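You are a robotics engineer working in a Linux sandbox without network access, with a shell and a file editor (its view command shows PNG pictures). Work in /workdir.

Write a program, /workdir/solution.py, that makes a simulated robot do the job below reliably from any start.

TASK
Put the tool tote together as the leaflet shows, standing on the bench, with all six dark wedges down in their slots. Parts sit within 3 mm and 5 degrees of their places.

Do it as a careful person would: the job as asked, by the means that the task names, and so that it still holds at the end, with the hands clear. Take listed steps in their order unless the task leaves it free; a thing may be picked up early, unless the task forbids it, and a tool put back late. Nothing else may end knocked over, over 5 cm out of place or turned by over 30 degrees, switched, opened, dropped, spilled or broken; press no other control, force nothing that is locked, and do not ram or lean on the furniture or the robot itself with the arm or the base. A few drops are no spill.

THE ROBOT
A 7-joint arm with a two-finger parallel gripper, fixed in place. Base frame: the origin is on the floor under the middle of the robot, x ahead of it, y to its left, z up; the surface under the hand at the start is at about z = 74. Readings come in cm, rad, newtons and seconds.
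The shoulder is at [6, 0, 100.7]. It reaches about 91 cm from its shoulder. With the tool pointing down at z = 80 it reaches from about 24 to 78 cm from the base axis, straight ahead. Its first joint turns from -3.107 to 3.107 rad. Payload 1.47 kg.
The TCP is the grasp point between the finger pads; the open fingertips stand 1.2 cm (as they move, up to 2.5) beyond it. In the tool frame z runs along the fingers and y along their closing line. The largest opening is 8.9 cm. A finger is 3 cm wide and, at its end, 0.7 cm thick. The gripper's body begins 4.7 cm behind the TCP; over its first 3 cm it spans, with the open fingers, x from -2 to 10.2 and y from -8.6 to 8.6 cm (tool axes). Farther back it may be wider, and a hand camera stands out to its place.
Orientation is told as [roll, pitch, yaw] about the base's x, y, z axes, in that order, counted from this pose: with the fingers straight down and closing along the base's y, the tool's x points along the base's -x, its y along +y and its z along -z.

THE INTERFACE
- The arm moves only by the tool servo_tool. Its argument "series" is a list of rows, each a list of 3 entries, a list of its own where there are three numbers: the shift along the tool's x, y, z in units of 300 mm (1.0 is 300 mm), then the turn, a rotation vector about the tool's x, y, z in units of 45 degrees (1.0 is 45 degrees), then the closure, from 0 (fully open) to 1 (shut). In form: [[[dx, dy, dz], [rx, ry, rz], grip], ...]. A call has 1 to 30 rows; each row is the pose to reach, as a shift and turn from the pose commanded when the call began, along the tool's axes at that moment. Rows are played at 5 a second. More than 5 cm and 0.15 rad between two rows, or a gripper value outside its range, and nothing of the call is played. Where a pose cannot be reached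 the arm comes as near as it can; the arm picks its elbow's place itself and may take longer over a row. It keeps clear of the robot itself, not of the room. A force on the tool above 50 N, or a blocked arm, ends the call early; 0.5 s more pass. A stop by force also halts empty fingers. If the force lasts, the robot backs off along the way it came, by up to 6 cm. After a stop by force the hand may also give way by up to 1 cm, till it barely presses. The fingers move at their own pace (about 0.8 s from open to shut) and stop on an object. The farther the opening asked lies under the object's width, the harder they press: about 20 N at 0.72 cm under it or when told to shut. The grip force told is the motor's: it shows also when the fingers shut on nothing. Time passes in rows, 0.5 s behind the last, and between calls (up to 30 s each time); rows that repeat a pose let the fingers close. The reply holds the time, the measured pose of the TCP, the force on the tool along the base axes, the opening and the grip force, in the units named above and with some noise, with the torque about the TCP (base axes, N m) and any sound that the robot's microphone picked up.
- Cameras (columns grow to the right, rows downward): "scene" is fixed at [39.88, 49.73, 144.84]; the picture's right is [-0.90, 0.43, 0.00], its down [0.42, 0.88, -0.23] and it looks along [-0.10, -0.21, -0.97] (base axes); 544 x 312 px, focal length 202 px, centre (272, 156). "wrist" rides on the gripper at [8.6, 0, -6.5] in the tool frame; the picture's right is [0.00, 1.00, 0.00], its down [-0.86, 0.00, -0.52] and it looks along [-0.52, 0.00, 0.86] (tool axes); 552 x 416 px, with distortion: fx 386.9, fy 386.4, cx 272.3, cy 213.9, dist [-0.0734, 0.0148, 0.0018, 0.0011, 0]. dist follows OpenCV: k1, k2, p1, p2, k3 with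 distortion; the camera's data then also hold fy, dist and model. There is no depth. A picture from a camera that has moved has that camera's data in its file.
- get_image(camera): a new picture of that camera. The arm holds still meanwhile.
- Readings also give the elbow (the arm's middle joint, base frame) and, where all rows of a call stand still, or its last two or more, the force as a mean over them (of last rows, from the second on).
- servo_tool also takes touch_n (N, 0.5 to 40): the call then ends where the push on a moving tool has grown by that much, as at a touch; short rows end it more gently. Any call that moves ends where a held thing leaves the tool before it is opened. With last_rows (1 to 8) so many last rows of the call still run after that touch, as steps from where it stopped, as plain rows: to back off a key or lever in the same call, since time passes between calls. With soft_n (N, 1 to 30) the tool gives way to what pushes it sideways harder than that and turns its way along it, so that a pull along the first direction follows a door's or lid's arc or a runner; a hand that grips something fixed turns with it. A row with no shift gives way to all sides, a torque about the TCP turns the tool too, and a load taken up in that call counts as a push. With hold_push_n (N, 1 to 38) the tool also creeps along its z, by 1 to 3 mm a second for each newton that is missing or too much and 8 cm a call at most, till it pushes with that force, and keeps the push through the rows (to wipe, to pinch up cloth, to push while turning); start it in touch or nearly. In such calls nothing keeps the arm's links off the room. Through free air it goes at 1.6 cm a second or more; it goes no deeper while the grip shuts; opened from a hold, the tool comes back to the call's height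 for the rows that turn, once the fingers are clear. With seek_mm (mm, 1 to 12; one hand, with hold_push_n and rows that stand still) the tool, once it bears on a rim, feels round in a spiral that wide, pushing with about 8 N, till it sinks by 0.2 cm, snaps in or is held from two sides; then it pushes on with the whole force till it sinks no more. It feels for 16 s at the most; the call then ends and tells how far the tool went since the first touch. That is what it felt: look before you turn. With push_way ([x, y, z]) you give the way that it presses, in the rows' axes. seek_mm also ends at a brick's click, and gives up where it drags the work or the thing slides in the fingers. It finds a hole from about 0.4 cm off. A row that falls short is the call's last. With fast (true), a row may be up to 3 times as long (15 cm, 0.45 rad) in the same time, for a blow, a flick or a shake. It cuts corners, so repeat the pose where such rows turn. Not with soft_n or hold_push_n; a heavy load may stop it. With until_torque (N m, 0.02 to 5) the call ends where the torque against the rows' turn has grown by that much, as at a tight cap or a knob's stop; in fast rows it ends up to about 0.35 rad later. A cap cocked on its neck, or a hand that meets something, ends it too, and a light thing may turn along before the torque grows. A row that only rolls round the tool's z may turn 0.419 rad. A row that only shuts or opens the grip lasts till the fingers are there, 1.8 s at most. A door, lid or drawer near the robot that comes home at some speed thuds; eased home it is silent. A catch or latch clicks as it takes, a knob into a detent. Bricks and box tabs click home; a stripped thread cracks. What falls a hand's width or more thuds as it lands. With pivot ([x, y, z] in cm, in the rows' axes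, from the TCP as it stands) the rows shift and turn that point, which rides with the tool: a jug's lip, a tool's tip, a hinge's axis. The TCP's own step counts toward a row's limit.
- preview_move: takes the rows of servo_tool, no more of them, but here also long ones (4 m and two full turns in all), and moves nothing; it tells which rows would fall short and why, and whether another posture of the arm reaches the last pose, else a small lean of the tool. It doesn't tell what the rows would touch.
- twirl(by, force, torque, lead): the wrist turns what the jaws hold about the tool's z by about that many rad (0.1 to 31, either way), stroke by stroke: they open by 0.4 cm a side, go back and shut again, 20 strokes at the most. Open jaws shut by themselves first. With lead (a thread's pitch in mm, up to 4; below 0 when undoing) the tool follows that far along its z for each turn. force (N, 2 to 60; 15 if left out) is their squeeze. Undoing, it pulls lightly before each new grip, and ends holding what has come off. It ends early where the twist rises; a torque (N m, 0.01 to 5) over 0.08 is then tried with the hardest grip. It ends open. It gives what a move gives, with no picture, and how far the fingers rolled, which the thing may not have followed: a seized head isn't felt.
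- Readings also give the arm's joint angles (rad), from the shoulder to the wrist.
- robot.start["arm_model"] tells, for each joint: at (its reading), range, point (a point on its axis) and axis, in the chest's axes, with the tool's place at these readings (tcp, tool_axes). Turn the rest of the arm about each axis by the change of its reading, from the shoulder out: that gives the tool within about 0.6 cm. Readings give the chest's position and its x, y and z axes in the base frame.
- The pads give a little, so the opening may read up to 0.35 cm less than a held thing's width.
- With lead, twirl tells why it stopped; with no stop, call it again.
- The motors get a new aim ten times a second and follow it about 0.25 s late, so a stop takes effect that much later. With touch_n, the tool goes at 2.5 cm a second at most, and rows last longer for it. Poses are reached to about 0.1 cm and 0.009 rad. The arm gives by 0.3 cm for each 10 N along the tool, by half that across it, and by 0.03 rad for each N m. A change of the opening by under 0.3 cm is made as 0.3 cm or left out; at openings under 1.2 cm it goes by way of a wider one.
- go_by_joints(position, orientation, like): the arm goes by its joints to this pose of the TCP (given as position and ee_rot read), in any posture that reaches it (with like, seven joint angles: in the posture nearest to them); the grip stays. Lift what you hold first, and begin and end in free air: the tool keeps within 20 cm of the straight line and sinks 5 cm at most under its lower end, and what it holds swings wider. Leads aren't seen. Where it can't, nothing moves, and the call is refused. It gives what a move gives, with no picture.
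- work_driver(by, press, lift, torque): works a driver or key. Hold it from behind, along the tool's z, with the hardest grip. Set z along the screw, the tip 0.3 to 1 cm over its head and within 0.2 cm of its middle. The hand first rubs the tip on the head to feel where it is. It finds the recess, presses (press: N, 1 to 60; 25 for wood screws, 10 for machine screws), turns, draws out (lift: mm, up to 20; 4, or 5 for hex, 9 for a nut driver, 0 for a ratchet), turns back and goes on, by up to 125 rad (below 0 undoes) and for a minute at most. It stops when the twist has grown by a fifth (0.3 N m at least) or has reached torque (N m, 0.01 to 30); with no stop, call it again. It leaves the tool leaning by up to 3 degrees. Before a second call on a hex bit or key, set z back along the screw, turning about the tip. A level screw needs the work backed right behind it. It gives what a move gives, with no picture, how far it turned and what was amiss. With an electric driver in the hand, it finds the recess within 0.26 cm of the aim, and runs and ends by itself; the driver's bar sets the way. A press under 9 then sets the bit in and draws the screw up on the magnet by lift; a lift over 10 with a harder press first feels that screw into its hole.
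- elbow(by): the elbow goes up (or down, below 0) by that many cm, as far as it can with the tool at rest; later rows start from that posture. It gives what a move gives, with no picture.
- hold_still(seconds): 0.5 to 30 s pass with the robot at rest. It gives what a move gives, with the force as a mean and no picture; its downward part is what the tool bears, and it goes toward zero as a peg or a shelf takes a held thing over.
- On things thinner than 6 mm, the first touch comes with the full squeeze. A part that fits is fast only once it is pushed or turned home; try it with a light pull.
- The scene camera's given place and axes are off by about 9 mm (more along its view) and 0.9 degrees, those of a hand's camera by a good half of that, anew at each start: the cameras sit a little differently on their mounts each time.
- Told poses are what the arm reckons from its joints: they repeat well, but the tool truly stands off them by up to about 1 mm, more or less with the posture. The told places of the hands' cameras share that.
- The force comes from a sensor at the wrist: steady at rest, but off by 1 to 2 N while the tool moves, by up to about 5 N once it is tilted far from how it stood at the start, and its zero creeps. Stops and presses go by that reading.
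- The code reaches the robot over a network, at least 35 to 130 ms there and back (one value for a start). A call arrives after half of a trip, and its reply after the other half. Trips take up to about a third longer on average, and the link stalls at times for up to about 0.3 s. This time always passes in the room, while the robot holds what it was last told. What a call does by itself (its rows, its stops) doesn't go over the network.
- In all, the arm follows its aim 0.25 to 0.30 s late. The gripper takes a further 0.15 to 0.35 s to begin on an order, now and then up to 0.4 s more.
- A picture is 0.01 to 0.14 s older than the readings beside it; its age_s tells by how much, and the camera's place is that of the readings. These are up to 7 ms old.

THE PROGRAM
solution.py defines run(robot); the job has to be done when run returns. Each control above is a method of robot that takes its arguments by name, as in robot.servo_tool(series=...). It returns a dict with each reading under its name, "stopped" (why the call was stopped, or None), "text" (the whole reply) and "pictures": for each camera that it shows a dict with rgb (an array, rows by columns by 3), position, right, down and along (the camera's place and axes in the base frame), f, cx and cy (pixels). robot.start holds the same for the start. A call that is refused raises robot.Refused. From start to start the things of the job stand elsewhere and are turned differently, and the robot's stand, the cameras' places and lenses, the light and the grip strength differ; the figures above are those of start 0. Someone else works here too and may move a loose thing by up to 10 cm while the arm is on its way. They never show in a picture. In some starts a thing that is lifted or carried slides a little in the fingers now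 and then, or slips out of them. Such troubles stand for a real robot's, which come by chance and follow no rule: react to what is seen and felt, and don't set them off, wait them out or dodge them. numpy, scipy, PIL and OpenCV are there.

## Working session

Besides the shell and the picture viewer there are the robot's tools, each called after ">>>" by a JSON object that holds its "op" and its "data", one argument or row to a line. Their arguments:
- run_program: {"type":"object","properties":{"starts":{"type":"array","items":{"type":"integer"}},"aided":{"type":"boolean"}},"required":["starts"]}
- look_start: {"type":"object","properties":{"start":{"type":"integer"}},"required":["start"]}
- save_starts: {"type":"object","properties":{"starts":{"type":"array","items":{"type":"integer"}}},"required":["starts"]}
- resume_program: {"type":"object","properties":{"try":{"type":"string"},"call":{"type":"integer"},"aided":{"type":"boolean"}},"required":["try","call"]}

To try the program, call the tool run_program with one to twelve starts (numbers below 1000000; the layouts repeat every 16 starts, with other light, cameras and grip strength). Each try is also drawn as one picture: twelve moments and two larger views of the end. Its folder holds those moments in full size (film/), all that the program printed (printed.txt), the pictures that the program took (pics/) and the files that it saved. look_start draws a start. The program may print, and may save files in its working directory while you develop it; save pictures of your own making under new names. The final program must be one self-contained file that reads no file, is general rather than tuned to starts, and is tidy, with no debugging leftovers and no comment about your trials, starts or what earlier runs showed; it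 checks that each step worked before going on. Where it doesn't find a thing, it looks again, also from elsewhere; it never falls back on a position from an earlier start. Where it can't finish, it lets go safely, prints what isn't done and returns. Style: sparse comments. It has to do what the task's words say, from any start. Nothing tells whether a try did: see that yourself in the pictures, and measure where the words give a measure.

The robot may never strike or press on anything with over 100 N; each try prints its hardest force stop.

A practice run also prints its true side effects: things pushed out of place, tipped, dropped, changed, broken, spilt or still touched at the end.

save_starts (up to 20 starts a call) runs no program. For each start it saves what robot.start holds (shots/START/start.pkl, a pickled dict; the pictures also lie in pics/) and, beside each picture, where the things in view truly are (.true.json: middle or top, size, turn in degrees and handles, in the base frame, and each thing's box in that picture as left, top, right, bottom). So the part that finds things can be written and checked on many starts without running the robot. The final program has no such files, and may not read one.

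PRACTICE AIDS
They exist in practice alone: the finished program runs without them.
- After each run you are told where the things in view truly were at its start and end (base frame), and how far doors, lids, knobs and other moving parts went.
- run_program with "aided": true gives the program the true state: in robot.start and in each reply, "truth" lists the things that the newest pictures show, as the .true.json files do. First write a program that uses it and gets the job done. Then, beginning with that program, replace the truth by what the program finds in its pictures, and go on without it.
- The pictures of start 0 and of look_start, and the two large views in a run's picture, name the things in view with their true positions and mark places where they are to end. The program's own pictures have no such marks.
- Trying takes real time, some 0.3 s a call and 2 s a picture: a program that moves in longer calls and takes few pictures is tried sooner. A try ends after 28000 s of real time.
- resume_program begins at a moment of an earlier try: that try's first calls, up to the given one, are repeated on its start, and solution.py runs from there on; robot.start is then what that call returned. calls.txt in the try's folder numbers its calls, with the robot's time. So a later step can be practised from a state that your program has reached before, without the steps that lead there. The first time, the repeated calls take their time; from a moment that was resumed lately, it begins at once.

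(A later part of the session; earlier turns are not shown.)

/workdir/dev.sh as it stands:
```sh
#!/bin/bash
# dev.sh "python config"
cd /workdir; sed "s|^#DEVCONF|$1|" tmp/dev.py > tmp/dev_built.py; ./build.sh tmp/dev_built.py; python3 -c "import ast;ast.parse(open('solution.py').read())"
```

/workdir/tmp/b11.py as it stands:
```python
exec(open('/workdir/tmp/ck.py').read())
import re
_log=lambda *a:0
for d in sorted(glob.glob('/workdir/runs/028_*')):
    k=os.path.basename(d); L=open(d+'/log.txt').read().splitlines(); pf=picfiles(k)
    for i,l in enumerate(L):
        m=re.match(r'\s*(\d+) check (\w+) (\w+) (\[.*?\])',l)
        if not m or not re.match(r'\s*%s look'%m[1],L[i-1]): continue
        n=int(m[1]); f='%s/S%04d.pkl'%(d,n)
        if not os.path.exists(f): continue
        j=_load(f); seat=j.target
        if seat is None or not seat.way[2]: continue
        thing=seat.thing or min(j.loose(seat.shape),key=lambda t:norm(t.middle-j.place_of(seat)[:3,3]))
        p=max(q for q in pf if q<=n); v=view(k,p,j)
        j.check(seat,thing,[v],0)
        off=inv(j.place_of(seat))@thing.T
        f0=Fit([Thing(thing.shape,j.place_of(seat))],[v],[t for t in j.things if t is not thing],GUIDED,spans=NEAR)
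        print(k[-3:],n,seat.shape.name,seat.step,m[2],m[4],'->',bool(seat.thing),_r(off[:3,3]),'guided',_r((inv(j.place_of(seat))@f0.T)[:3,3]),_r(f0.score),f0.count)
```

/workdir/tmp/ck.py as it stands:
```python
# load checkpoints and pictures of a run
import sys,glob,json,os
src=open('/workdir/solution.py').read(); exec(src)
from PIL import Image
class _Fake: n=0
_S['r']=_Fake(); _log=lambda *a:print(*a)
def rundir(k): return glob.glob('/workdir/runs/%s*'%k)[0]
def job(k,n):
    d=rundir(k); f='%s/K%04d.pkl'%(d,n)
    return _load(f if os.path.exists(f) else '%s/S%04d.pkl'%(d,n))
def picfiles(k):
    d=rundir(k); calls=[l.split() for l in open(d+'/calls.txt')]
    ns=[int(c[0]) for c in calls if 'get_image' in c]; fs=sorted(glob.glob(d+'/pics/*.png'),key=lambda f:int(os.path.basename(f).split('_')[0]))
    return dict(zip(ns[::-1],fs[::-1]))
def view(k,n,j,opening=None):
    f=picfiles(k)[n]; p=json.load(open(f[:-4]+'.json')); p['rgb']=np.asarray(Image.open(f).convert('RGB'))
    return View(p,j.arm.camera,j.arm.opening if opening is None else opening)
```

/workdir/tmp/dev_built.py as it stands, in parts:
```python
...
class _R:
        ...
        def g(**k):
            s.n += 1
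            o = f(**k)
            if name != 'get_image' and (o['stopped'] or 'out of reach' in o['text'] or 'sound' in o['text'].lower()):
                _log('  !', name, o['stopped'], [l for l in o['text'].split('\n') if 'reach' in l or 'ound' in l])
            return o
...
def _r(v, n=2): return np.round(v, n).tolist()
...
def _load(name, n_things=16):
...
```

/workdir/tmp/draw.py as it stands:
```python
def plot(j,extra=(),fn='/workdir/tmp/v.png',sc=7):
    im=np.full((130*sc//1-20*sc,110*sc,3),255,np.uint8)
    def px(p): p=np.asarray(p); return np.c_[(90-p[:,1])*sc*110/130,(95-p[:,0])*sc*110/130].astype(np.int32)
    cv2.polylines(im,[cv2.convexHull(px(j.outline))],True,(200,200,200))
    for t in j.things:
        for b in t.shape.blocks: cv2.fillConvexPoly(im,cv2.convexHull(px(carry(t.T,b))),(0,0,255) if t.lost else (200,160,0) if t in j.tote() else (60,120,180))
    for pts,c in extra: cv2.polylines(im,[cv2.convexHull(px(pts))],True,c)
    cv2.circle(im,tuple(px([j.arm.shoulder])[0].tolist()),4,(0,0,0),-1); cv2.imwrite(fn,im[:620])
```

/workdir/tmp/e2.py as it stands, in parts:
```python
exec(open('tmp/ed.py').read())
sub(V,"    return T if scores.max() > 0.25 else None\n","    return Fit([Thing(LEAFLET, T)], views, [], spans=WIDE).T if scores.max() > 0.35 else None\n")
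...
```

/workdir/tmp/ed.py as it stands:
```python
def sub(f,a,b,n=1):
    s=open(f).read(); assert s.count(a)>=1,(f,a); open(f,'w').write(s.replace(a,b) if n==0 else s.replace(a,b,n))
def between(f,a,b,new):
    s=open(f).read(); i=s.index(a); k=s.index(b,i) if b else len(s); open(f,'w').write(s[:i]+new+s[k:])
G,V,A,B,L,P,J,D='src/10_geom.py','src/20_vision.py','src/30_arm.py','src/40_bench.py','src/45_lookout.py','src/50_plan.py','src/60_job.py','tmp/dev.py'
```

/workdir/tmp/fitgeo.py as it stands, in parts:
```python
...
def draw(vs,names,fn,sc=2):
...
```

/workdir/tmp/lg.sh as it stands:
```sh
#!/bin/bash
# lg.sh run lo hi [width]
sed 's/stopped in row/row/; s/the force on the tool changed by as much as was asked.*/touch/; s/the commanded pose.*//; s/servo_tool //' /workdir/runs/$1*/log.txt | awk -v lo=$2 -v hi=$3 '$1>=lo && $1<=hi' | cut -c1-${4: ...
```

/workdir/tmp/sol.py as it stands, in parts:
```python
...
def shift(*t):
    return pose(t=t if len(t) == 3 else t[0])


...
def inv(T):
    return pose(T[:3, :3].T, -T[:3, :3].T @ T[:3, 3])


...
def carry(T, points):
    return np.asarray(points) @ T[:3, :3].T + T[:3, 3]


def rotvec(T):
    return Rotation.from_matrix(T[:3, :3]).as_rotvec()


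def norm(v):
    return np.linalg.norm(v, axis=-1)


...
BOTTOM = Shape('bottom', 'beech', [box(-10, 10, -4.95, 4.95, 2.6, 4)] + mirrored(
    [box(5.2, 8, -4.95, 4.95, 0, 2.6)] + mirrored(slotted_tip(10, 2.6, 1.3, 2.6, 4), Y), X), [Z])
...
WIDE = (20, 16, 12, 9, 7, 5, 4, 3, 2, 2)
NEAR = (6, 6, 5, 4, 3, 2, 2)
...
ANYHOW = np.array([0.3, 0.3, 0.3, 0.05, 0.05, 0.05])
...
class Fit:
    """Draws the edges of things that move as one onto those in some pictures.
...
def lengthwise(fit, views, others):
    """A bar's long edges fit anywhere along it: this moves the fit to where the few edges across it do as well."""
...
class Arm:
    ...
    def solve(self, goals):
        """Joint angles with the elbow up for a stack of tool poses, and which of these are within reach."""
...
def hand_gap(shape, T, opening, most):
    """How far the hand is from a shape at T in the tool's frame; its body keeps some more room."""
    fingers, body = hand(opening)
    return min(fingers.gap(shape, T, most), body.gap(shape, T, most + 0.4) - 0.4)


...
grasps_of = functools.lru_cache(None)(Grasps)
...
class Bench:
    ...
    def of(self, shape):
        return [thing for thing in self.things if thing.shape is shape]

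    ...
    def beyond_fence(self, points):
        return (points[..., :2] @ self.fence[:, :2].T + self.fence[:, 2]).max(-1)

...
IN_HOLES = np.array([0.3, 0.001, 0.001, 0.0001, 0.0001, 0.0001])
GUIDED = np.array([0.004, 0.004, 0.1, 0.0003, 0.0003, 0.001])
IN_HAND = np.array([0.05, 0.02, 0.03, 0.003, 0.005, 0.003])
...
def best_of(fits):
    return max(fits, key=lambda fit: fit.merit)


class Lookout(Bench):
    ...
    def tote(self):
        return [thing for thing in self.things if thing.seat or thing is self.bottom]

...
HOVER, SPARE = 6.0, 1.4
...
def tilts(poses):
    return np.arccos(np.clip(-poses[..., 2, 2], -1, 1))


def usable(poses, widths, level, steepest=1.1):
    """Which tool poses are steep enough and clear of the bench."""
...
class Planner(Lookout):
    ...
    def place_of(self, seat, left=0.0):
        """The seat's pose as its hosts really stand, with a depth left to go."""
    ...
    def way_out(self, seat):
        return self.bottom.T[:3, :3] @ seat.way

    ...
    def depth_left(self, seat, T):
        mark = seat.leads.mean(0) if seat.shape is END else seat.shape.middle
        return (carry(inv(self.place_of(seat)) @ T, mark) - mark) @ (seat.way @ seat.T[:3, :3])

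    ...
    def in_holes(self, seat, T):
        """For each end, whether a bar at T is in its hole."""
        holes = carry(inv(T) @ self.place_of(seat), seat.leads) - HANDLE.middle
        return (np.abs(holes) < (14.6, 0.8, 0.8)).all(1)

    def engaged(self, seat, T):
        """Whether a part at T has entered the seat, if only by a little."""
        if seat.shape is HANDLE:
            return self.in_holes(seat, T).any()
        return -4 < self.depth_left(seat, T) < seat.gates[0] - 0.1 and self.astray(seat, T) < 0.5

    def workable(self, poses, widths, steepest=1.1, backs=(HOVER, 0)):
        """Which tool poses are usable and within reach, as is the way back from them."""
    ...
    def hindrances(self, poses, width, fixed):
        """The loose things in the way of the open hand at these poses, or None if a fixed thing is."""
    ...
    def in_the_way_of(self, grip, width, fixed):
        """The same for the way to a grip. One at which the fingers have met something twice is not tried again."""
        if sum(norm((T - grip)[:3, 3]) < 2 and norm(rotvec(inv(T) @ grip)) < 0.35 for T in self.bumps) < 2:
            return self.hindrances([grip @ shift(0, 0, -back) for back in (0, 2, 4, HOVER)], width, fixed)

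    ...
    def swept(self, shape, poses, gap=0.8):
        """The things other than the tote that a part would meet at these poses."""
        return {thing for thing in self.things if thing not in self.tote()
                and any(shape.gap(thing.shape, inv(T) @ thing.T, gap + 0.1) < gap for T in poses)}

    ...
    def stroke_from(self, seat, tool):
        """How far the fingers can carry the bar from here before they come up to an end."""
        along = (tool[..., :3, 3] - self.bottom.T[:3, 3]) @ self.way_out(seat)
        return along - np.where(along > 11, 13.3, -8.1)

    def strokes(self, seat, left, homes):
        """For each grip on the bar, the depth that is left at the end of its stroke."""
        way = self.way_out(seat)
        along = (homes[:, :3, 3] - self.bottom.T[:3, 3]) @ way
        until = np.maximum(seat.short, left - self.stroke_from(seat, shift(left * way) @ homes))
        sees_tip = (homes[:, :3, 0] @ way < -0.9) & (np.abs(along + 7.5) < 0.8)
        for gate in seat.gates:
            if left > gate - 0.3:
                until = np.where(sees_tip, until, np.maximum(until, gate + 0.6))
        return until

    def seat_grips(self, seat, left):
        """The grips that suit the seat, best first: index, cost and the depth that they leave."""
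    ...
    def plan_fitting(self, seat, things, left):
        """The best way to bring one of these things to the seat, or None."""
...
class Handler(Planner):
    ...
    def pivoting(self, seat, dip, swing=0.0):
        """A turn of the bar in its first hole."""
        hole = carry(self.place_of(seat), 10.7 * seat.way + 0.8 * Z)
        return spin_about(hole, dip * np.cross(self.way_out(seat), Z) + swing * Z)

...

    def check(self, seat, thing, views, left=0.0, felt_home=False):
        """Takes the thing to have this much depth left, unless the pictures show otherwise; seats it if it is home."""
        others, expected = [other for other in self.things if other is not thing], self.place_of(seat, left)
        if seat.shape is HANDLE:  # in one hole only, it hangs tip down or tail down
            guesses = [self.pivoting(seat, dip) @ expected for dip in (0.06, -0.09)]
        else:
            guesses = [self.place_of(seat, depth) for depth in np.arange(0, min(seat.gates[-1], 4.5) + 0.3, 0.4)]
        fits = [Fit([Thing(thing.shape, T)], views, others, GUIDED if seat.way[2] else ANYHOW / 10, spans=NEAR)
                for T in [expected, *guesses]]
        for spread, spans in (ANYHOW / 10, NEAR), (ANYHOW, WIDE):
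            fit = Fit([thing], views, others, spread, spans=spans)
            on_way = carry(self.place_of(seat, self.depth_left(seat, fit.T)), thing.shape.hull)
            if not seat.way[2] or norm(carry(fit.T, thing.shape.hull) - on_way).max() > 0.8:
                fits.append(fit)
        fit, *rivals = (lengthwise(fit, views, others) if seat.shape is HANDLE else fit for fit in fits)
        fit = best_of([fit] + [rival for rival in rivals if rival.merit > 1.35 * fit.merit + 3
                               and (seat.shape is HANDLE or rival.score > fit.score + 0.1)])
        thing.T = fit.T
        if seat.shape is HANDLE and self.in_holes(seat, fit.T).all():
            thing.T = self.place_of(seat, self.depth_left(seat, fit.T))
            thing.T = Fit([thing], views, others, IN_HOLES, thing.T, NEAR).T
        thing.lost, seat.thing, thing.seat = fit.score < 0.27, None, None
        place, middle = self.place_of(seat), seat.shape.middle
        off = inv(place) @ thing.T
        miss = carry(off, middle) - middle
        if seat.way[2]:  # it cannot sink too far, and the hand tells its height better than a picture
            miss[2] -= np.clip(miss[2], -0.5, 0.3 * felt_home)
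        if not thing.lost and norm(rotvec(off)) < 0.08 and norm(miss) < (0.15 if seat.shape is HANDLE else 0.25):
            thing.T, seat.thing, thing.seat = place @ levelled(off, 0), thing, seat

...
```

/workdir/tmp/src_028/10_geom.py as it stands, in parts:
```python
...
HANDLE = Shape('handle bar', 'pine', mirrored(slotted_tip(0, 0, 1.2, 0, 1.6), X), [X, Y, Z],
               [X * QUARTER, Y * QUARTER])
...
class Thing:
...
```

View /workdir/tmp/v.png

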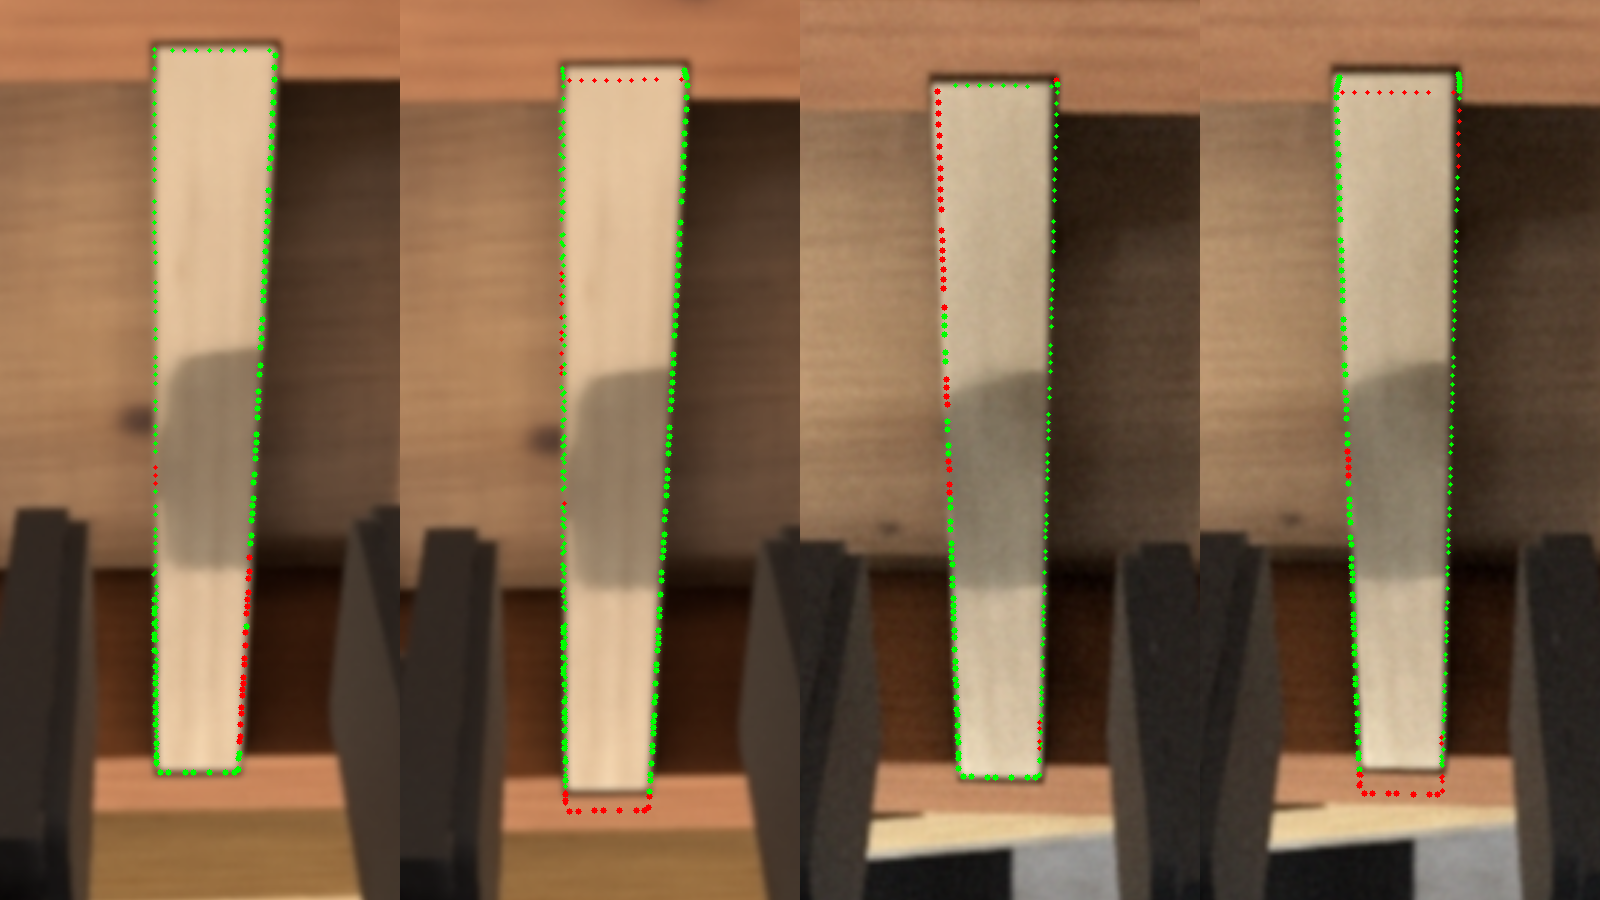

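```bash
cd /workdir && cat > tmp/e1.py <<'EOF'
exec(open('tmp/ed.py').read())
between(J,'''    def check(self, seat, thing, views''','''        thing.lost, seat.thing, thing.seat = fit.score''','''    def fit_in_seat(self, seat, thing, views, left):
        """Takes the thing to have this much depth left, unless the pictures clearly show otherwise."""
        shape, others = thing.shape, [other for other in self.things if other is not thing]
        expected, guided = self.place_of(seat, left), seat.way[2] > 0
        if shape is HANDLE:  # in one hole only, it hangs tip down or tail down
            guesses = [self.pivoting(seat, dip) @ expected for dip in (0.06, -0.09)]
        else:
            guesses = [self.place_of(seat, depth) for depth in np.arange(0, min(seat.gates[-1], 4.5) + 0.3, 0.4)]
        fits = [Fit([Thing(shape, T)], views, others, GUIDED if guided else ANYHOW / 10, spans=NEAR)
                for T in [expected, *guesses]]
        for spread, spans in (ANYHOW / 10, NEAR), (ANYHOW, WIDE):
            fit = Fit([thing], views, others, spread, spans=spans)
            if not guided or shape.apart(fit.T, self.place_of(seat, self.depth_left(seat, fit.T))) > 0.8:
                fits.append(fit)
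        fit, *rivals = (lengthwise(fit, views, others) if shape is HANDLE else fit for fit in fits)
        if seat.rise and fit.score > 0.5:  # a board's long edges fit as well a little higher
            rivals = [rival for rival in rivals if shape.apart(rival.T, fit.T) > 1.2]
        return best_of([fit] + [rival for rival in rivals if rival.merit > 1.35 * fit.merit + 3
                                and (shape is HANDLE or rival.score > fit.score + 0.1)])

    def check(self, seat, thing, views, left=0.0, felt_home=False):
        """Sees where a thing sits that should have this much depth left, and counts it in if it is home."""
        fit = self.fit_in_seat(seat, thing, views, left)
        thing.T = fit.T
        if seat.shape is HANDLE and self.in_holes(seat, fit.T).all():
            thing.T = self.place_of(seat, self.depth_left(seat, fit.T))
            thing.T = Fit([thing], views, self.things, IN_HOLES, thing.T, NEAR).T
''')
sub(L,'[0.004, 0.004, 0.1, 0.0003, 0.0003, 0.001]','[0.008, 0.008, 0.1, 0.0003, 0.0003, 0.002]')
EOF
python3 tmp/e1.py; grep -n "    def gap" -B12 -A14 src/10_geom.py; grep -n "\.max() >\|\.max() <\|)\.max()" src/*.py | grep -i "carry\|skin"
```

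```text
134-        self.skin = self.blocks.reshape(-1, 3)
135-        self.hull = self.skin[ConvexHull(self.skin).vertices]
136-        self.low, self.high = self.skin.min(0), self.skin.max(0)
137-        self.middle, self.radius = (self.low + self.high) / 2, norm(self.high - self.low) / 2
138-
139-    def distance(self, points):
140-        heights = (points @ self.normals.reshape(-1, 3).T).reshape(*points.shape[:-1], *self.offsets.shape)
141-        return (heights - self.offsets).max(-1).min(-1)
142-
143-    def inside(self, points):
144-        return self.distance(points) < 1e-6
145-
146:    def gap(self, other, T, most=4.0):
147-        """How far it is to another solid that stands at T in this one's frame."""
148-        if norm(carry(T, other.middle) - self.middle) > self.radius + other.radius + most:
149-            return most
150-        for solid, points in ((self, carry(T, other.skin)), (other, carry(inv(T), self.skin))):
151-            points = points[((points > solid.low - most) & (points < solid.high + most)).all(1)]
152-            if len(points) and most > 0:
153-                most = min(most, solid.distance(points).min())
154-        return most
155-
156-
157-class Shape(Solid):
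158-    """A kind of thing, with points along its edges and over its skin.
159-
160-    twins are the half turns that leave it the same, rests the ways it can lie on a bench.
src/20_vision.py:109:            if carry(inv(self.T), block)[:, 2].max() > 3:
src/20_vision.py:376:        if len(found) < count and all(norm(carry(T @ twin, shape.hull) - carry(other, shape.hull)).max() > 1
src/45_lookout.py:201:            if just_taken or fit is not first or norm(carry(fit.T, thing.shape.hull) - thing.corners).max() > 0.25:
src/50_plan.py:143:        return min(norm(carry(T @ twin, seat.leads) - carry(on_way, seat.leads)).max() for twin in seat.shape.twins)
src/50_plan.py:175:            if (self.beyond_fence(carry(T, hand(width + SPARE)[1].hull)).max() > 10
src/50_plan.py:429:            path, cost = line(bottom.T, site, 1.5), 0.2 * norm(carry(site, BOTTOM.hull) - bottom.corners).max()
src/60_job.py:23:        if any(other.lost for other in self.things) or norm(thing.skin - carry(thought, thing.shape.skin)).max() > 0.8:
src/60_job.py:108:        slid = seat.rise and norm(carry(self.hold, thing.shape.hull) - carry(self.taken_hold, thing.shape.hull)).max() > 1.3
```

```bash
cd /workdir && sed -n 374,378p src/20_vision.py && cat > tmp/e1.py <<'EOF'
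exec(open('tmp/ed.py').read())
sub(G,'''    def gap(self, other, T, most=4.0):''','''    def apart(self, A, B):
        """How far its points move between two poses, at most."""
        return norm(carry(A, self.hull) - carry(B, self.hull)).max()

    def gap(self, other, T, most=4.0):''')
sub(V,'norm(carry(T @ twin, shape.hull) - carry(other, shape.hull)).max() > 1','shape.apart(T @ twin, other) > 1')
sub(L,'norm(carry(fit.T, thing.shape.hull) - thing.corners).max() > 0.25','thing.shape.apart(fit.T, thing.T) > 0.25')
sub(P,'norm(carry(site, BOTTOM.hull) - bottom.corners).max()','BOTTOM.apart(site, bottom.T)')
sub(J,'norm(thing.skin - carry(thought, thing.shape.skin)).max() > 0.8','thing.shape.apart(thing.T, thought) > 0.8')
sub(J,'norm(carry(self.hold, thing.shape.hull) - carry(self.taken_hold, thing.shape.hull)).max() > 1.3','thing.shape.apart(self.hold, self.taken_hold) > 1.3')
EOF
python3 tmp/e1.py && ./dev.sh "MAX_TROUBLE=10" && export OMP_NUM_THREADS=1; time python3 tmp/b11.py > tmp/o.txt; grep -c . tmp/o.txt; grep -e '-> False' tmp/o.txt;  bash tmp/lg.sh 028_start242 624 750 200
```

```text
    for k in np.argsort(-scores):
        T = pose(turns[k], middles[k]) @ shift(-shape.middle)
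        if len(found) < count and all(norm(carry(T @ twin, shape.hull) - carry(other, shape.hull)).max() > 1
                                      for other in found for twin in shape.twins):
            found.append(T)
148
238 845 wedge 5 True [0.03, -0.06, 0.01] -> False [-8.28, -9.0, -12.76] guided [0.0, 0.0, 0.0] 0.0 0
238 908 wedge 5 True [0.02, -0.06, 0.0] -> False [-8.3, -9.02, -12.73] guided [0.0, 0.0, 0.0] 0.0 0
241 501 wedge 1 True [0.22, -0.1, 0.0] -> False [0.0, 0.0, 0.0] guided [0.0, 0.0, 0.0] 0.0 0
242 945 wedge 5 False [-0.0, -0.0, 1.98] -> False [0.0, 0.0, 0.0] guided [0.0, 0.0, 0.0] 0.0 0
 624 look  tote 0.84/422 [46.43, 48.04, 73.96]  
 624 check True False [-0.01, -0.01, -0.0] [-0.0, -0.001, 0.003]
 624 == next handle bar done 10 clock 1136.2 cpu 126
 624 take handle bar [42.5, 31.9, 74.7] G [-7.5, 0.0, 2.85] tilt 0.0 w 2.4 goal 20.7
 628 look  tote 0.13/41 [46.43, 48.04, 73.94] [0.0, 0.0] 
 629   ! row 7: touch
 630 TROUBLE the fingers met something
 630 == next handle bar done 10 clock 1154.4 cpu 127
 630 find handle bar [42.6, 32.0, 74.7]
 638   cand [(0.92, 293, [39.3, 37.7, 74.7], [0.0, -0.0, 1.0]), (0.75, 283, [37.3, 39.7, 74.7], [0.0, -0.0, 1.0]), (0.62, 317, [42.5, 34.6, 74.7], [-0.0, -0.0, 1.0])] cpu 129
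 638   found [39.3, 37.7, 74.7] up [0.0, -0.0, 1.0]
 638 check True False [-0.02, -0.01, -0.0] [0.0, -0.0, -0.001]
 638 check True False [-0.03, 0.03, -0.0] [-0.0, 0.0, -0.001]
 638 check True False [0.01, -0.0, -0.0] [-0.0, -0.0, -0.004]
 638 check True False [-0.01, -0.01, 0.0] [0.0, 0.0, -0.001]
 638 check True False [0.09, -0.02, 0.0] [-0.0, 0.0, 0.025]
 638 take handle bar [39.3, 37.7, 74.7] G [-0.0, 0.0, 3.05] tilt 0.2 w 2.4 goal [44.0, 30.5, 73.9]
 641 look  tote 0.67/65 [46.43, 48.1, 73.95] [-0.045, -0.045] 
 644 look held 0.92/158 d[-0.06, -0.06, 0.23] r[-0.0, 0.008, -0.002] tote 0.22/19 [46.43, 48.1, 73.94] [0.0, 0.0] 
 644   opening 2.48
 644 set_down
 644   route low 11 1 top 2.5
 648 look held 0.88/131 d[-0.07, -0.04, 0.22] r[-0.0, 0.013, -0.003] tote 0.23/34 [46.43, 48.1, 73.94] [-0.0, -0.0] 
 656   creep False steps 6 of 2.5 F [-1.6, -1.5, -1.5, -1.5, -1.6, -1.3, 0.5]
 659 look  tote 0.11/49 [46.43, 48.1, 73.94] [0.0, 0.0] 
 659 == next handle bar done 10 clock 1223.9 cpu 143
 659 take handle bar [44.0, 30.4, 74.7] G [-7.5, 0.0, 2.6] tilt 0.0 w 2.4 goal 20.8
 662 look  tote 0.32/29 [46.43, 48.1, 73.94] [-0.0, -0.0] 
 665 look held 0.81/126 d[-0.05, -0.01, 0.06] r[0.0, 0.0, -0.001] tote 0.00/0 [46.43, 48.1, 73.94] [0.0, 0.0] 
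 665   opening 2.4
 665   route low 55 6 top 20.4
 670 look held 0.71/124 d[-0.06, 0.0, 0.08] r[-0.0, -0.004, -0.001] left 25.88 miss [[0.0, 3.0, 67.8]] rot [0.004, -0.006, -0.007] tote 0.81/213 [46.5, 48.06, 73.94] [0.0, -0.0] 
 670   route short 0 7 top 19.3
 672 look held 0.61/124 d[-0.07, 0.0, 0.09] r[0.0, -0.002, -0.001] left 26.39 miss [[0.0, 0.8, 4.9]] rot [0.004, -0.003, 0.001] tote 0.78/219 [46.48, 48.04, 73.95] [0.0, -0.0] 
 672 align 25.4 0
 674 look held 0.71/95 d[-0.07, 0.0, 0.09] r[0.0, -0.002, -0.001] left 25.68 miss [[0.0, 0.6, -0.7]] rot [0.003, -0.006, 0.002] tote 0.73/190 [46.5, 48.06, 73.96] [0.0, 0.0] 
 676 look held 0.71/97 d[-0.07, 0.0, 0.09] r[0.0, -0.002, -0.001] left 25.71 miss [[0.0, 0.2, 0.6]] rot [-0.003, 0.004, -0.005] tote 0.74/190 [46.49, 48.05, 73.95] [0.0, 0.0] 
 678 look held 0.71/96 d[-0.07, 0.0, 0.09] r[0.0, -0.002, -0.001] left 25.62 miss [[0.0, 0.4, 0.4]] rot [0.001, 0.002, -0.002] tote 0.73/193 [46.47, 48.06, 73.97] [0.0, -0.0] 
 680 look held 0.72/96 d[-0.07, 0.0, 0.09] r[0.0, -0.002, -0.001] left 25.69 miss [[0.0, 0.1, 0.2]] rot [0.0, -0.003, 0.001] tote 0.75/189 [46.49, 48.04, 73.97] [0.0, -0.0] 
 681   force [0.19, 0.59, -2.03] [-0.07, 0.08, 0.0]
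 688   creep True steps 7 of 0.69 F [0.2, 0.0, 0.2, -0.1, -0.2, -0.0, 0.2, -0.4]
 689 look held 0.69/82 d[-0.07, 0.0, 0.09] r[0.0, -0.002, -0.001] left 24.97 miss [[0.0, -0.1, -0.3]] rot [0.001, -0.004, 0.0] tote 0.77/358 [46.5, 48.09, 73.96] [-0.0, 0.0] 
 689 feed 20.75
 690   force [-0.44, 0.56, -3.09] [0.0, -0.06, -0.02]
 692   force [-0.37, 0.08, -1.86] [0.02, 0.01, -0.0]
 693 look held 0.82/81 d[-0.06, -0.01, 0.06] r[0.0, -0.002, -0.001] left 21.95 miss [[0.1, 0.2, -1.2]] rot [0.005, -0.033, -0.005] tote 0.68/394 [46.47, 48.12, 73.98] [-0.001, 0.0] 
 695   force [0.19, -0.42, -1.8] [-0.06, 0.06, 0.02]
 696 look held 0.85/96 d[-0.06, -0.01, 0.07] r[-0.0, -0.0, -0.001] left 20.99 miss [[0.1, 0.5, -1.2]] rot [0.003, -0.03, -0.004] tote 0.64/414 [46.52, 48.09, 73.97] [-0.001, -0.0] 
 699 look  bar left 21.06 tote 0.79/308 [46.59, 48.04, 73.97] [0.022, 0.022] 
 699 check False False [21.36, 0.06, -0.88] [0.0, 0.079, 0.0]
 699 == next handle bar done 10 clock 1291.4 cpu 155
 699 TROUBLE no handle bar can be brought to its place
 699 == next handle bar done 10 clock 1291.4 cpu 155
 699 TROUBLE no handle bar can be brought to its place
 699 == next handle bar done 10 clock 1291.4 cpu 155
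 699 TROUBLE no handle bar can be brought to its place
 699 inspect
 715 check True False [-0.03, -0.02, 0.0] [0.0, -0.0, -0.001]
 715 check True False [0.05, 0.03, 0.0] [-0.0, 0.0, -0.0]
 715 check True False [0.02, -0.03, 0.0] [-0.0, 0.0, 0.002]
 715 check True False [-0.01, 0.02, 0.0] [-0.0, -0.0, 0.002]
 715 check True False [0.08, 0.01, 0.0] [0.0, 0.0, 0.025]
 715   inspected 11
 715 == next handle bar done 10 clock 1328.0 cpu 162
 715 take handle bar [30.0, 61.6, 87.3] G [7.5, 0.0, 1.75] tilt 0.08 w 2.4 goal 5.8
 720 look  bar left 21.16 tote 0.65/46 [46.44, 48.04, 73.94] [0.0, 0.0] 
 723 look held 0.88/114 d[-0.06, -0.01, 0.04] r[-0.0, -0.003, -0.001] tote 0.00/0 [46.44, 48.04, 73.94] [0.0, 0.0] 
 723   opening 2.35
 723 feed 5.75
 724   force [-0.13, 0.51, -0.47] [-0.06, 0.02, 0.01]
 725   ! row 3: touch
 726   force [-0.11, 0.36, -0.82] [-0.05, 0.15, 0.01]
 727   force [-0.21, 0.24, -0.48] [-0.06, 0.16, 0.03]
 728 look held 0.88/114 d[-0.05, -0.01, 0.01] r[-0.0, -0.007, -0.001] left 21.08 miss [[0.2, 0.2, 3.6]] rot [0.006, 0.055, 0.008] tote 0.00/0 [46.44, 48.04, 73.94] [0.0, 0.0] 
 730   force [-0.6, 0.32, -1.17] [-0.04, -0.03, 0.01]
 731 look held 0.76/114 d[-0.02, 0.0, 0.05] r[-0.0, -0.009, -0.001] left 18.08 miss [[0.1, 0.2, -3.4]] rot [0.003, -0.034, 0.001] tote 0.00/0 [46.44, 48.04, 73.94] [0.0, 0.0] 
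 733   force [-0.27, 0.13, -1.3] [-0.05, -0.0, 0.02]
 734 look held 0.68/114 d[-0.02, -0.0, 0.05] r[-0.0, -0.008, 0.0] left 15.14 miss [[0.1, 0.4, -4.7]] rot [0.003, -0.035, 0.001] tote 0.39/10 [46.44, 48.04, 73.94] [0.0, 0.0] 
 736   force [-0.17, 0.58, -1.6] [-0.1, -0.01, 0.0]
 737 look held 0.67/114 d[-0.01, -0.01, 0.04] r[-0.0, -0.009, 0.001] left 12.32 miss [[0.1, 1.5, -5.6]] rot [0.002, -0.036, -0.01] tote 0.94/54 [46.67, 47.97, 73.94] [0.0, 0.0] 
 739   force [-0.29, 0.32, -1.36] [-0.03, -0.04, -0.0]
 740 look held 0.70/114 d[-0.01, -0.01, 0.03] r[0.0, -0.009, 0.0] left 9.25 miss [[0.1, 0.2, -6.6]] rot [0.003, -0.036, 0.002] tote 0.92/124 [46.62, 47.98, 73.96] [-0.0, -0.0] 
 742   force [-0.18, 0.61, -0.89] [-0.09, -0.06, 0.0]
 743 look held 0.74/114 d[-0.0, -0.01, 0.03] r[-0.0, -0.007, -0.0] left 6.28 miss [[0.1, -0.1, -8.0]] rot [0.003, -0.038, 0.002] tote 0.82/202 [46.62, 47.98, 73.98] [-0.0, 0.0] 
 745   force [-0.3, 0.33, -1.26] [-0.01, -0.07, -0.0]
 746 look held 0.75/114 d[-0.0, -0.01, 0.03] r[-0.0, -0.007, 0.0] left 5.80 miss [[0.1, 0.0, -8.1]] rot [0.003, -0.038, 0.002] tote 0.83/203 [46.59, 47.98, 73.96] [-0.0, -0.0] 
 749 look  bar left 5.77 tote 0.78/238 [46.59, 47.92, 73.95] [-0.0, 0.0] 
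 749 check False False [5.78, 0.06, 0.02] [-0.002, -0.013, 0.002]
 749 == next handle bar done 10 clock 1387.8 cpu 167
 749 take handle bar [42.1, 51.6, 88.2] G [-7.5, 0.0, 2.85] tilt 0.01 w 2.4 goal 2.6
real	0m40.162s
user	0m39.734s
sys	0m0.342s
```

```bash
cd /workdir && cat > tmp/b13.py <<'EOF'
exec(open('/workdir/tmp/ck.py').read()); exec(open('/workdir/tmp/draw.py').read())
_log=lambda *a:0
for n in 699,715:
    j=_load(rundir('028_start242')+'/S%04d.pkl'%n); seat=j.steps[4][0]; bar=j.of(HANDLE)[0]
    left=j.depth_left(seat,bar.T); rows=j.seat_grips(seat,left); g=grasps_of(HANDLE)
    print(n,'left',left,len(rows),_r(bar.T[:3,3]),_r(bar.T[:3,0],3), j.engaged(seat,bar.T))
    print([(t.shape.name,_r(t.middle,1)) for t in j.swept(HANDLE,[j.place_of(seat,d) for d in np.linspace(0,left+.6,12)])])
    idx=np.array([r[0] for r in rows])
    for tw in HANDLE.twins:
        poses=bar.T@tw@g.G[idx]
        print(_r(norm(rotvec(inv(j.place_of(seat))@bar.T@tw))),j.workable(poses,g.width[idx],0.8).sum(),usable(poses,g.width[idx],j.level,0.8).sum(),(j.beyond_fence(poses[:, :3, 3] - 55 * poses[:, :3, 2]) < 4).sum(),j.arm.solve(poses)[1].sum(),j.arm.solve(poses@shift(0,0,-HOVER))[1].sum())
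    print([(_r(g.G[i][:3,3]),_r(tilts(j.place_of(seat)@g.G[i])),_r(u)) for i,c,u in rows[:8]])
    print(j.plan_fitting(seat,[bar],left))
plot(j,[])
EOF
export OMP_NUM_THREADS=1; python3 tmp/b13.py
```

```text
699 left 21.05231372944244 238 [30.06, 61.56, 86.49] [-0.77, 0.633, -0.079] True
[('handle bar', [30.0, 61.6, 87.3])]
0.08 210 238 238 238 210
3.14 0 0 238 0 0
3.06 0 0 238 0 0
3.14 218 238 238 228 218
[([10.5, 0.0, 1.75], 0.0, 4.6), ([9.0, 0.0, 1.75], 0.0, 4.6), ([-10.5, 0.0, 2.25], 0.0, 4.6), ([-10.5, 0.0, 1.75], 0.0, 4.6), ([9.0, 0.0, 2.85], 0.0, 4.6), ([9.0, 0.0, 2.6], 0.0, 4.6), ([-10.5, 0.0, 2.6], 0.0, 4.6), ([10.5, 0.0, 2.25], 0.0, 4.6)]
None
715 left 21.262227580079703 238 [30.06, 61.56, 86.49] [-0.77, 0.633, -0.079] True
[('handle bar', [30.0, 61.6, 87.3])]
0.08 210 238 238 238 210
3.14 0 0 238 0 0
3.06 0 0 238 0 0
3.13 218 238 238 228 218
[([-10.5, 0.0, 2.6], 0.0, 4.6), ([9.0, 0.0, 2.85], 0.0, 4.6), ([-10.5, 0.0, 1.75], 0.0, 4.6), ([10.5, 0.0, 2.85], 0.0, 4.6), ([-12.0, 0.0, 2.85], 0.0, 4.6), ([9.0, 0.0, 2.25], 0.0, 4.6), ([-10.5, 0.0, 2.25], 0.0, 4.6), ([10.5, 0.0, 3.05], 0.0, 4.6)]
<__main__.Plan object at 0x7fd53ed00ad0>
```

```bash
cd /workdir && cat > tmp/b13.py <<'EOF'
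exec(open('/workdir/tmp/ck.py').read()); exec(open('/workdir/tmp/draw.py').read())
_log=lambda *a:0
for n in 699,715:
    j=_load(rundir('028_start242')+'/S%04d.pkl'%n); seat=j.steps[4][0]; bar=j.of(HANDLE)[0]
    left=j.depth_left(seat,bar.T); rows=j.seat_grips(seat,left); g=grasps_of(HANDLE)
    C=collections.Counter()
    for i,c,until in rows:
        G=g.G[i]; w=g.width[i]
        poses = [j.place_of(seat, depth) @ G for depth in np.linspace(until, left, 4)]
        poses+= [poses[0] @ shift(0, 0, -back) for back in (2, 4)]
        gaps=min((hand_gap(t.shape,inv(T)@t.T,w+SPARE,1),t.shape.name,k) for k,T in enumerate(poses) for t in j.tote())
        C[round(G[0,3],1),round(until,1),j.hindrances(poses,w,j.tote()) is None,j.in_the_way_of(bar.T@G,w,[bar,*j.tote()]) is None,round(gaps[0],2),gaps[1:]]+=1
    print(n); [print(k,v) for k,v in sorted(C.items())]
EOF
export OMP_NUM_THREADS=1; python3 tmp/b13.py | cut -c1-150 | head -70
```

```text
699
(np.float64(-12.0), np.float64(4.6), True, True, np.float64(-0.48), ('end', 3)) 4
(np.float64(-12.0), np.float64(4.6), True, True, np.float64(-0.47), ('end', 3)) 4
(np.float64(-12.0), np.float64(4.6), True, True, np.float64(-0.43), ('end', 3)) 2
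(np.float64(-10.5), np.float64(4.6), True, True, np.float64(-0.66), ('end', 3)) 6
(np.float64(-10.5), np.float64(4.6), True, True, np.float64(-0.63), ('end', 3)) 2
(np.float64(-10.5), np.float64(4.6), True, True, np.float64(-0.43), ('end', 3)) 2
(np.float64(-6.0), np.float64(18.9), True, False, np.float64(-0.09), ('end', 0)) 10
(np.float64(-4.5), np.float64(17.4), True, False, np.float64(-0.09), ('end', 0)) 10
(np.float64(-3.0), np.float64(15.9), True, False, np.float64(-0.09), ('end', 0)) 10
(np.float64(-1.5), np.float64(14.4), True, False, np.float64(-0.09), ('end', 0)) 10
(np.float64(-1.2), np.float64(14.1), True, False, np.float64(-0.09), ('end', 0)) 14
(np.float64(-0.9), np.float64(13.8), True, False, np.float64(-0.09), ('end', 0)) 14
(np.float64(-0.6), np.float64(13.5), True, False, np.float64(-0.09), ('end', 0)) 14
(np.float64(-0.0), np.float64(12.9), True, False, np.float64(-0.09), ('end', 0)) 24
(np.float64(0.6), np.float64(12.3), True, False, np.float64(-0.09), ('end', 0)) 14
(np.float64(0.9), np.float64(12.0), True, False, np.float64(-0.09), ('end', 0)) 14
(np.float64(1.2), np.float64(11.7), True, False, np.float64(-0.09), ('end', 0)) 14
(np.float64(1.5), np.float64(11.4), True, False, np.float64(-0.09), ('end', 0)) 10
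(np.float64(3.0), np.float64(9.9), True, False, np.float64(-0.09), ('end', 0)) 10
(np.float64(4.5), np.float64(8.4), True, False, np.float64(-0.09), ('end', 0)) 10
(np.float64(6.0), np.float64(6.9), True, False, np.float64(-0.09), ('end', 0)) 10
(np.float64(7.5), np.float64(5.4), True, False, np.float64(-0.09), ('end', 0)) 10
(np.float64(9.0), np.float64(4.6), False, False, np.float64(0.56), ('end', 5)) 2
(np.float64(9.0), np.float64(4.6), False, False, np.float64(0.58), ('end', 4)) 8
(np.float64(10.5), np.float64(4.6), False, False, 1.0, ('bottom', 0)) 10
715
(np.float64(-12.0), np.float64(4.6), True, True, np.float64(-0.64), ('end', 3)) 2
(np.float64(-12.0), np.float64(4.6), True, True, np.float64(-0.63), ('end', 3)) 4
(np.float64(-12.0), np.float64(4.6), True, True, np.float64(-0.61), ('end', 3)) 2
(np.float64(-12.0), np.float64(4.6), True, True, np.float64(-0.41), ('end', 3)) 2
(np.float64(-10.5), np.float64(4.6), True, True, np.float64(-0.65), ('end', 3)) 6
(np.float64(-10.5), np.float64(4.6), True, True, np.float64(-0.61), ('end', 3)) 2
(np.float64(-10.5), np.float64(4.6), True, True, np.float64(-0.41), ('end', 3)) 2
(np.float64(-6.0), np.float64(19.3), False, False, np.float64(0.19), ('end', 0)) 6
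(np.float64(-6.0), np.float64(19.3), False, False, np.float64(0.19), ('end', 4)) 4
(np.float64(-4.5), np.float64(17.8), False, False, np.float64(0.19), ('end', 0)) 6
(np.float64(-4.5), np.float64(17.8), False, False, np.float64(0.19), ('end', 4)) 4
(np.float64(-3.0), np.float64(16.3), False, False, np.float64(0.19), ('end', 0)) 6
(np.float64(-3.0), np.float64(16.3), False, False, np.float64(0.19), ('end', 4)) 4
(np.float64(-1.5), np.float64(14.8), False, False, np.float64(0.19), ('end', 0)) 8
(np.float64(-1.5), np.float64(14.8), False, False, np.float64(0.19), ('end', 4)) 2
(np.float64(-1.2), np.float64(14.5), False, False, np.float64(0.19), ('end', 0)) 6
(np.float64(-1.2), np.float64(14.5), False, False, np.float64(0.19), ('end', 4)) 8
(np.float64(-0.9), np.float64(14.2), False, False, np.float64(0.19), ('end', 0)) 8
(np.float64(-0.9), np.float64(14.2), False, False, np.float64(0.19), ('end', 4)) 6
(np.float64(-0.6), np.float64(13.9), False, False, np.float64(0.19), ('end', 0)) 8
(np.float64(-0.6), np.float64(13.9), False, False, np.float64(0.19), ('end', 4)) 6
(np.float64(-0.0), np.float64(13.3), False, False, np.float64(0.19), ('end', 0)) 14
(np.float64(-0.0), np.float64(13.3), False, False, np.float64(0.19), ('end', 4)) 10
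(np.float64(0.6), np.float64(12.7), False, False, np.float64(0.19), ('end', 0)) 8
(np.float64(0.6), np.float64(12.7), False, False, np.float64(0.19), ('end', 4)) 6
(np.float64(0.9), np.float64(12.4), False, False, np.float64(0.19), ('end', 0)) 6
(np.float64(0.9), np.float64(12.4), False, False, np.float64(0.19), ('end', 4)) 8
(np.float64(1.2), np.float64(12.1), False, False, np.float64(0.19), ('end', 0)) 6
(np.float64(1.2), np.float64(12.1), False, False, np.float64(0.19), ('end', 4)) 8
(np.float64(1.5), np.float64(11.8), False, False, np.float64(0.19), ('end', 0)) 8
(np.float64(1.5), np.float64(11.8), False, False, np.float64(0.19), ('end', 4)) 2
(np.float64(3.0), np.float64(10.3), False, False, np.float64(0.19), ('end', 0)) 6
(np.float64(3.0), np.float64(10.3), False, False, np.float64(0.19), ('end', 4)) 4
(np.float64(4.5), np.float64(8.8), False, False, np.float64(0.19), ('end', 0)) 8
(np.float64(4.5), np.float64(8.8), False, False, np.float64(0.19), ('end', 4)) 2
(np.float64(6.0), np.float64(7.3), False, False, np.float64(0.19), ('end', 0)) 6
(np.float64(6.0), np.float64(7.3), False, False, np.float64(0.19), ('end', 4)) 4
(np.float64(7.5), np.float64(5.8), False, False, np.float64(0.19), ('end', 0)) 8
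(np.float64(7.5), np.float64(5.8), False, False, np.float64(0.19), ('end', 4)) 2
(np.float64(9.0), np.float64(4.6), False, False, np.float64(0.54), ('end', 0)) 10
(np.float64(10.5), np.float64(4.6), False, False, 1.0, ('bottom', 0)) 10
```

```bash
cd /workdir && cat > tmp/e1.py <<'EOF'
exec(open('tmp/ed.py').read())
sub(P,'''        along = (tool[..., :3, 3] - self.bottom.T[:3, 3]) @ self.way_out(seat)
        return along - np.where(along > 11, 13.3, -8.1)''','''        along = (tool[..., :3, 3] - self.place_of(seat)[:3, 3]) @ self.way_out(seat)
        return along - np.where(along > 11, 13.45, -7.95)''')
sub(P,'''        along = (homes[:, :3, 3] - self.bottom.T[:3, 3]) @ way
''','''        along = (homes[:, :3, 3] - self.place_of(seat)[:3, 3]) @ way
''')
sub(V,'''shape.apart(T @ twin, other) > 1
                                      for other''','''shape.apart(T @ twin, other) > 1 for other''')
EOF
python3 tmp/e1.py && ./dev.sh "MAX_TROUBLE=10" && cat > tmp/b13.py <<'EOF'
exec(open('/workdir/tmp/ck.py').read()); exec(open('/workdir/tmp/draw.py').read())
_log=lambda *a:0
for n in 699,715,749:
    j=_load(rundir('028_start242')+'/S%04d.pkl'%n); seat=j.steps[4][0]; bar=j.of(HANDLE)[0]
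    left=j.depth_left(seat,bar.T); p=j.plan_fitting(seat,[bar],left); print(left,p and (_r(p.G[:3,3]),p.goal))
EOF
export OMP_NUM_THREADS=1; python3 tmp/b13.py; for s in 241 234 243; do echo == $s; bash tmp/lg.sh 028_start$s 0 3000 170 | grep "TROUBLE"; done
```

```text
21.05231372944244 ([7.5, 0.0, 1.75], np.float64(5.950005380084722))
21.262227580079703 ([7.5, 0.0, 1.75], np.float64(5.949901237221287))
5.728510543419501 ([-7.5, 0.0, 2.85], np.float64(2.6))
== 241
  96 TROUBLE the wedge slipped out
 119 TROUBLE the wedge slipped out
 370 TROUBLE the wedge slipped out
 484 TROUBLE the wedge slipped out
 777 TROUBLE the side has slid in the fingers
 939 TROUBLE the divider does not enter
1338 TROUBLE stopped on the way
1341 TROUBLE stopped on the way
1344 TROUBLE stopped on the way
1347 TROUBLE stopped on the way
1363 TROUBLE the wedge cannot be moved
== 234
  94 TROUBLE the tote has moved
 131 TROUBLE the tote has moved
== 243
 707 TROUBLE the handle bar sticks
```

```bash
cd /workdir && bash tmp/lg.sh 028_start241 28 125 190; echo; bash tmp/lg.sh 028_start241 345 372 190;  echo; bash tmp/lg.sh 028_start241 460 500 190
```

```text
  39 survey 16 level 73.98 cam [0.39, -0.54, -0.55]
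  39 == next end done 0 clock 121.9 cpu 81
  39 take end [78.9, 21.9, 82.1] G [0.0, 0.25, 15.52] tilt 0.26 w 1.4 goal [65.0, 0.5, 74.0]
  43 look  tote 0.85/64 [55.46, 32.61, 73.98]  
  46 look held 0.81/347 d[0.01, 0.05, 0.03] r[0.006, 0.004, 0.004] tote 0.73/28 [55.46, 32.61, 73.98]  
  46   opening 1.4
  46 set_down
  46   route low 31 8 top 9.5
  51 look held 0.67/347 d[0.01, 0.05, 0.03] r[0.007, 0.005, 0.003] tote 0.52/5 [55.46, 32.61, 73.98]  
  59   creep False steps 6 of 2.5 F [-1.7, -1.6, -1.6, -1.6, -1.6, -1.6, -0.6]
  62 look  tote 0.58/31 [55.46, 32.61, 73.98]  
  62 == next end done 0 clock 198.1 cpu 105
  62 take wedge [53.1, 50.1, 76.1] G [0.6, 0.0, 4.35] tilt 0.0 w 2.4 goal [26.0, 45.5, 74.0]
  66 look  tote 0.33/40 [55.46, 32.61, 73.98]  
  69 look held 0.71/81 d[0.09, 0.05, -0.1] r[-0.002, 0.004, 0.0] tote 0.01/8 [55.46, 32.61, 73.98]  
  69   opening 2.42
  69 set_down
  69   route low 53 1 top 6.5
  74 look held 0.67/81 d[0.03, 0.04, -0.12] r[-0.002, 0.005, 0.0] tote 0.00/0 [55.46, 32.61, 73.98]  
  82   creep False steps 6 of 2.5 F [-0.1, -0.1, -0.1, -0.1, -0.1, -0.2, 1.6]
  85 look  tote 0.00/0 [55.46, 32.61, 73.98]  
  85 == next end done 0 clock 248.6 cpu 111
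  85 take wedge [65.6, 38.3, 76.1] G [0.6, 0.0, 4.35] tilt 0.0 w 2.4 goal [26.0, 39.5, 74.0]
  89 look  tote 0.83/61 [55.46, 32.59, 74.0]  
  92 look held 0.78/68 d[-0.01, 0.06, -0.02] r[-0.003, 0.005, 0.001] tote 0.55/17 [55.46, 32.59, 73.98]  
  92   opening 2.42
  92 set_down
  92   route low 48 6 top 6.5
  94   ! row 15: the held thing left the tool; 
  96 TROUBLE the wedge slipped out
  96 == next end done 0 clock 277.6 cpu 113
  96 find wedge [54.8, 49.6, 76.1]
 106   cand [(0.78, 124, [51.3, 49.7, 74.6], [-1.0, 0.0, 0.0]), (0.78, 124, [51.3, 49.7, 74.6], [-1.0, -0.0, 0.0]), (0.57, 155, [51.4, 49.5, 75.1], [0.0, 0.9, 0.3])] cpu 115
 106   found [51.3, 49.7, 74.6] up [-1.0, 0.0, 0.0]
 106 take wedge [66.1, 46.3, 76.1] G [-0.74, 0.0, 4.26] tilt 0.13 w 2.4 goal [26.0, 39.5, 74.0]
 111 look  tote 0.14/18 [55.48, 32.66, 73.98]  
 114 look held 0.68/85 d[-0.08, 0.04, 0.06] r[-0.002, -0.0, 0.0] tote 0.00/0 [55.48, 32.66, 73.98]  
 114   opening 2.42
 114 set_down
 114   route low 61 1 top 6.5
 117   ! row 23: the held thing left the tool; 
 119 TROUBLE the wedge slipped out
 119 == next end done 0 clock 343.7 cpu 117
 119 find wedge [33.3, 39.0, 76.1]

 349   creep True steps 7 of 0.72 F [0.0, -0.0, -0.0, 0.0, -0.1, -0.1, 0.0, 0.0]
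 350 look held 0.36/67 d[-0.08, 0.0, 0.01] r[-0.0, -0.003, 0.0] left 1.81 miss [[-0.2, 0.5, 0.0]] rot [0.004, 0.004, 0.001] tote 0.93/176 [55.24, 32.9, 74.02]  
 355   creep False steps 3 of 1.3 F [-0.2, 0.1, 1.1, 2.4]
 358 look  tote 0.88/174 [55.23, 32.86, 74.02]  ['wedge']
 358 check True False [-0.0, -0.01, -0.0] [-0.0, -0.0, 0.0]
 358 == next wedge done 3 clock 826.7 cpu 171
 358 take wedge [25.7, 45.7, 76.1] G [1.66, 0.0, 4.77] tilt 0.26 w 2.4 goal 0.7
 363 look  tote 0.54/30 [55.23, 32.86, 73.98]  
 366 look held 0.72/71 d[0.0, 0.05, -0.11] r[-0.003, -0.001, 0.001] tote 0.00/0 [55.23, 32.86, 73.98]  
 366   opening 2.42
 366   route low 28 2 top 6.4
 368   ! row 13: the held thing left the tool; 
 370 TROUBLE the wedge slipped out
 370 == next wedge done 3 clock 858.6 cpu 172
 370 find wedge [36.3, 41.2, 76.1]

 461 look held 0.82/90 d[-0.06, 0.05, 0.09] r[0.001, 0.009, 0.002] tote 0.00/0 [55.3, 32.75, 73.98]  
 469   creep False steps 6 of 2.5 F [-0.0, -0.0, -0.1, -0.2, -0.2, -0.2, 1.4]
 472 look  tote 0.00/0 [55.3, 32.75, 73.98]  
 472 == next wedge done 4 clock 1046.1 cpu 187
 472 take wedge [86.0, 24.5, 74.6] G [-2.4, 0.0, 3.53] tilt 0.65 w 2.4 goal [33.5, 44.0, 74.0]
 477 look  tote 0.00/0 [55.3, 32.75, 73.98]  
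 480 look held 0.60/93 d[-0.03, 0.03, -0.01] r[-0.001, 0.004, -0.001] tote 0.00/0 [55.3, 32.75, 73.98]  
 480   opening 2.42
 480 set_down
 480   route low 91 2 top 5.3
 482   ! row 21: the held thing left the tool; 
 484 TROUBLE the wedge slipped out
 484 == next wedge done 4 clock 1085.7 cpu 190
 484 find wedge [66.7, 16.4, 74.8]
 495   cand [(0.78, 148, [70.5, 16.0, 74.6], [-1.0, 0.0, 0.0]), (0.78, 148, [70.5, 16.0, 74.6], [-1.0, 0.0, 0.0]), (0.52, 153, [70.6, 16.1, 75.1], [-0.0, 0.9, 0.3])] cpu 192
 495   found [70.5, 16.0, 74.6] up [-1.0, 0.0, 0.0]
 495 check False False [0.01, -0.02, 0.4] [0.001, 0.001, -0.0]
 495 press
 499   ! row 25: touch
```

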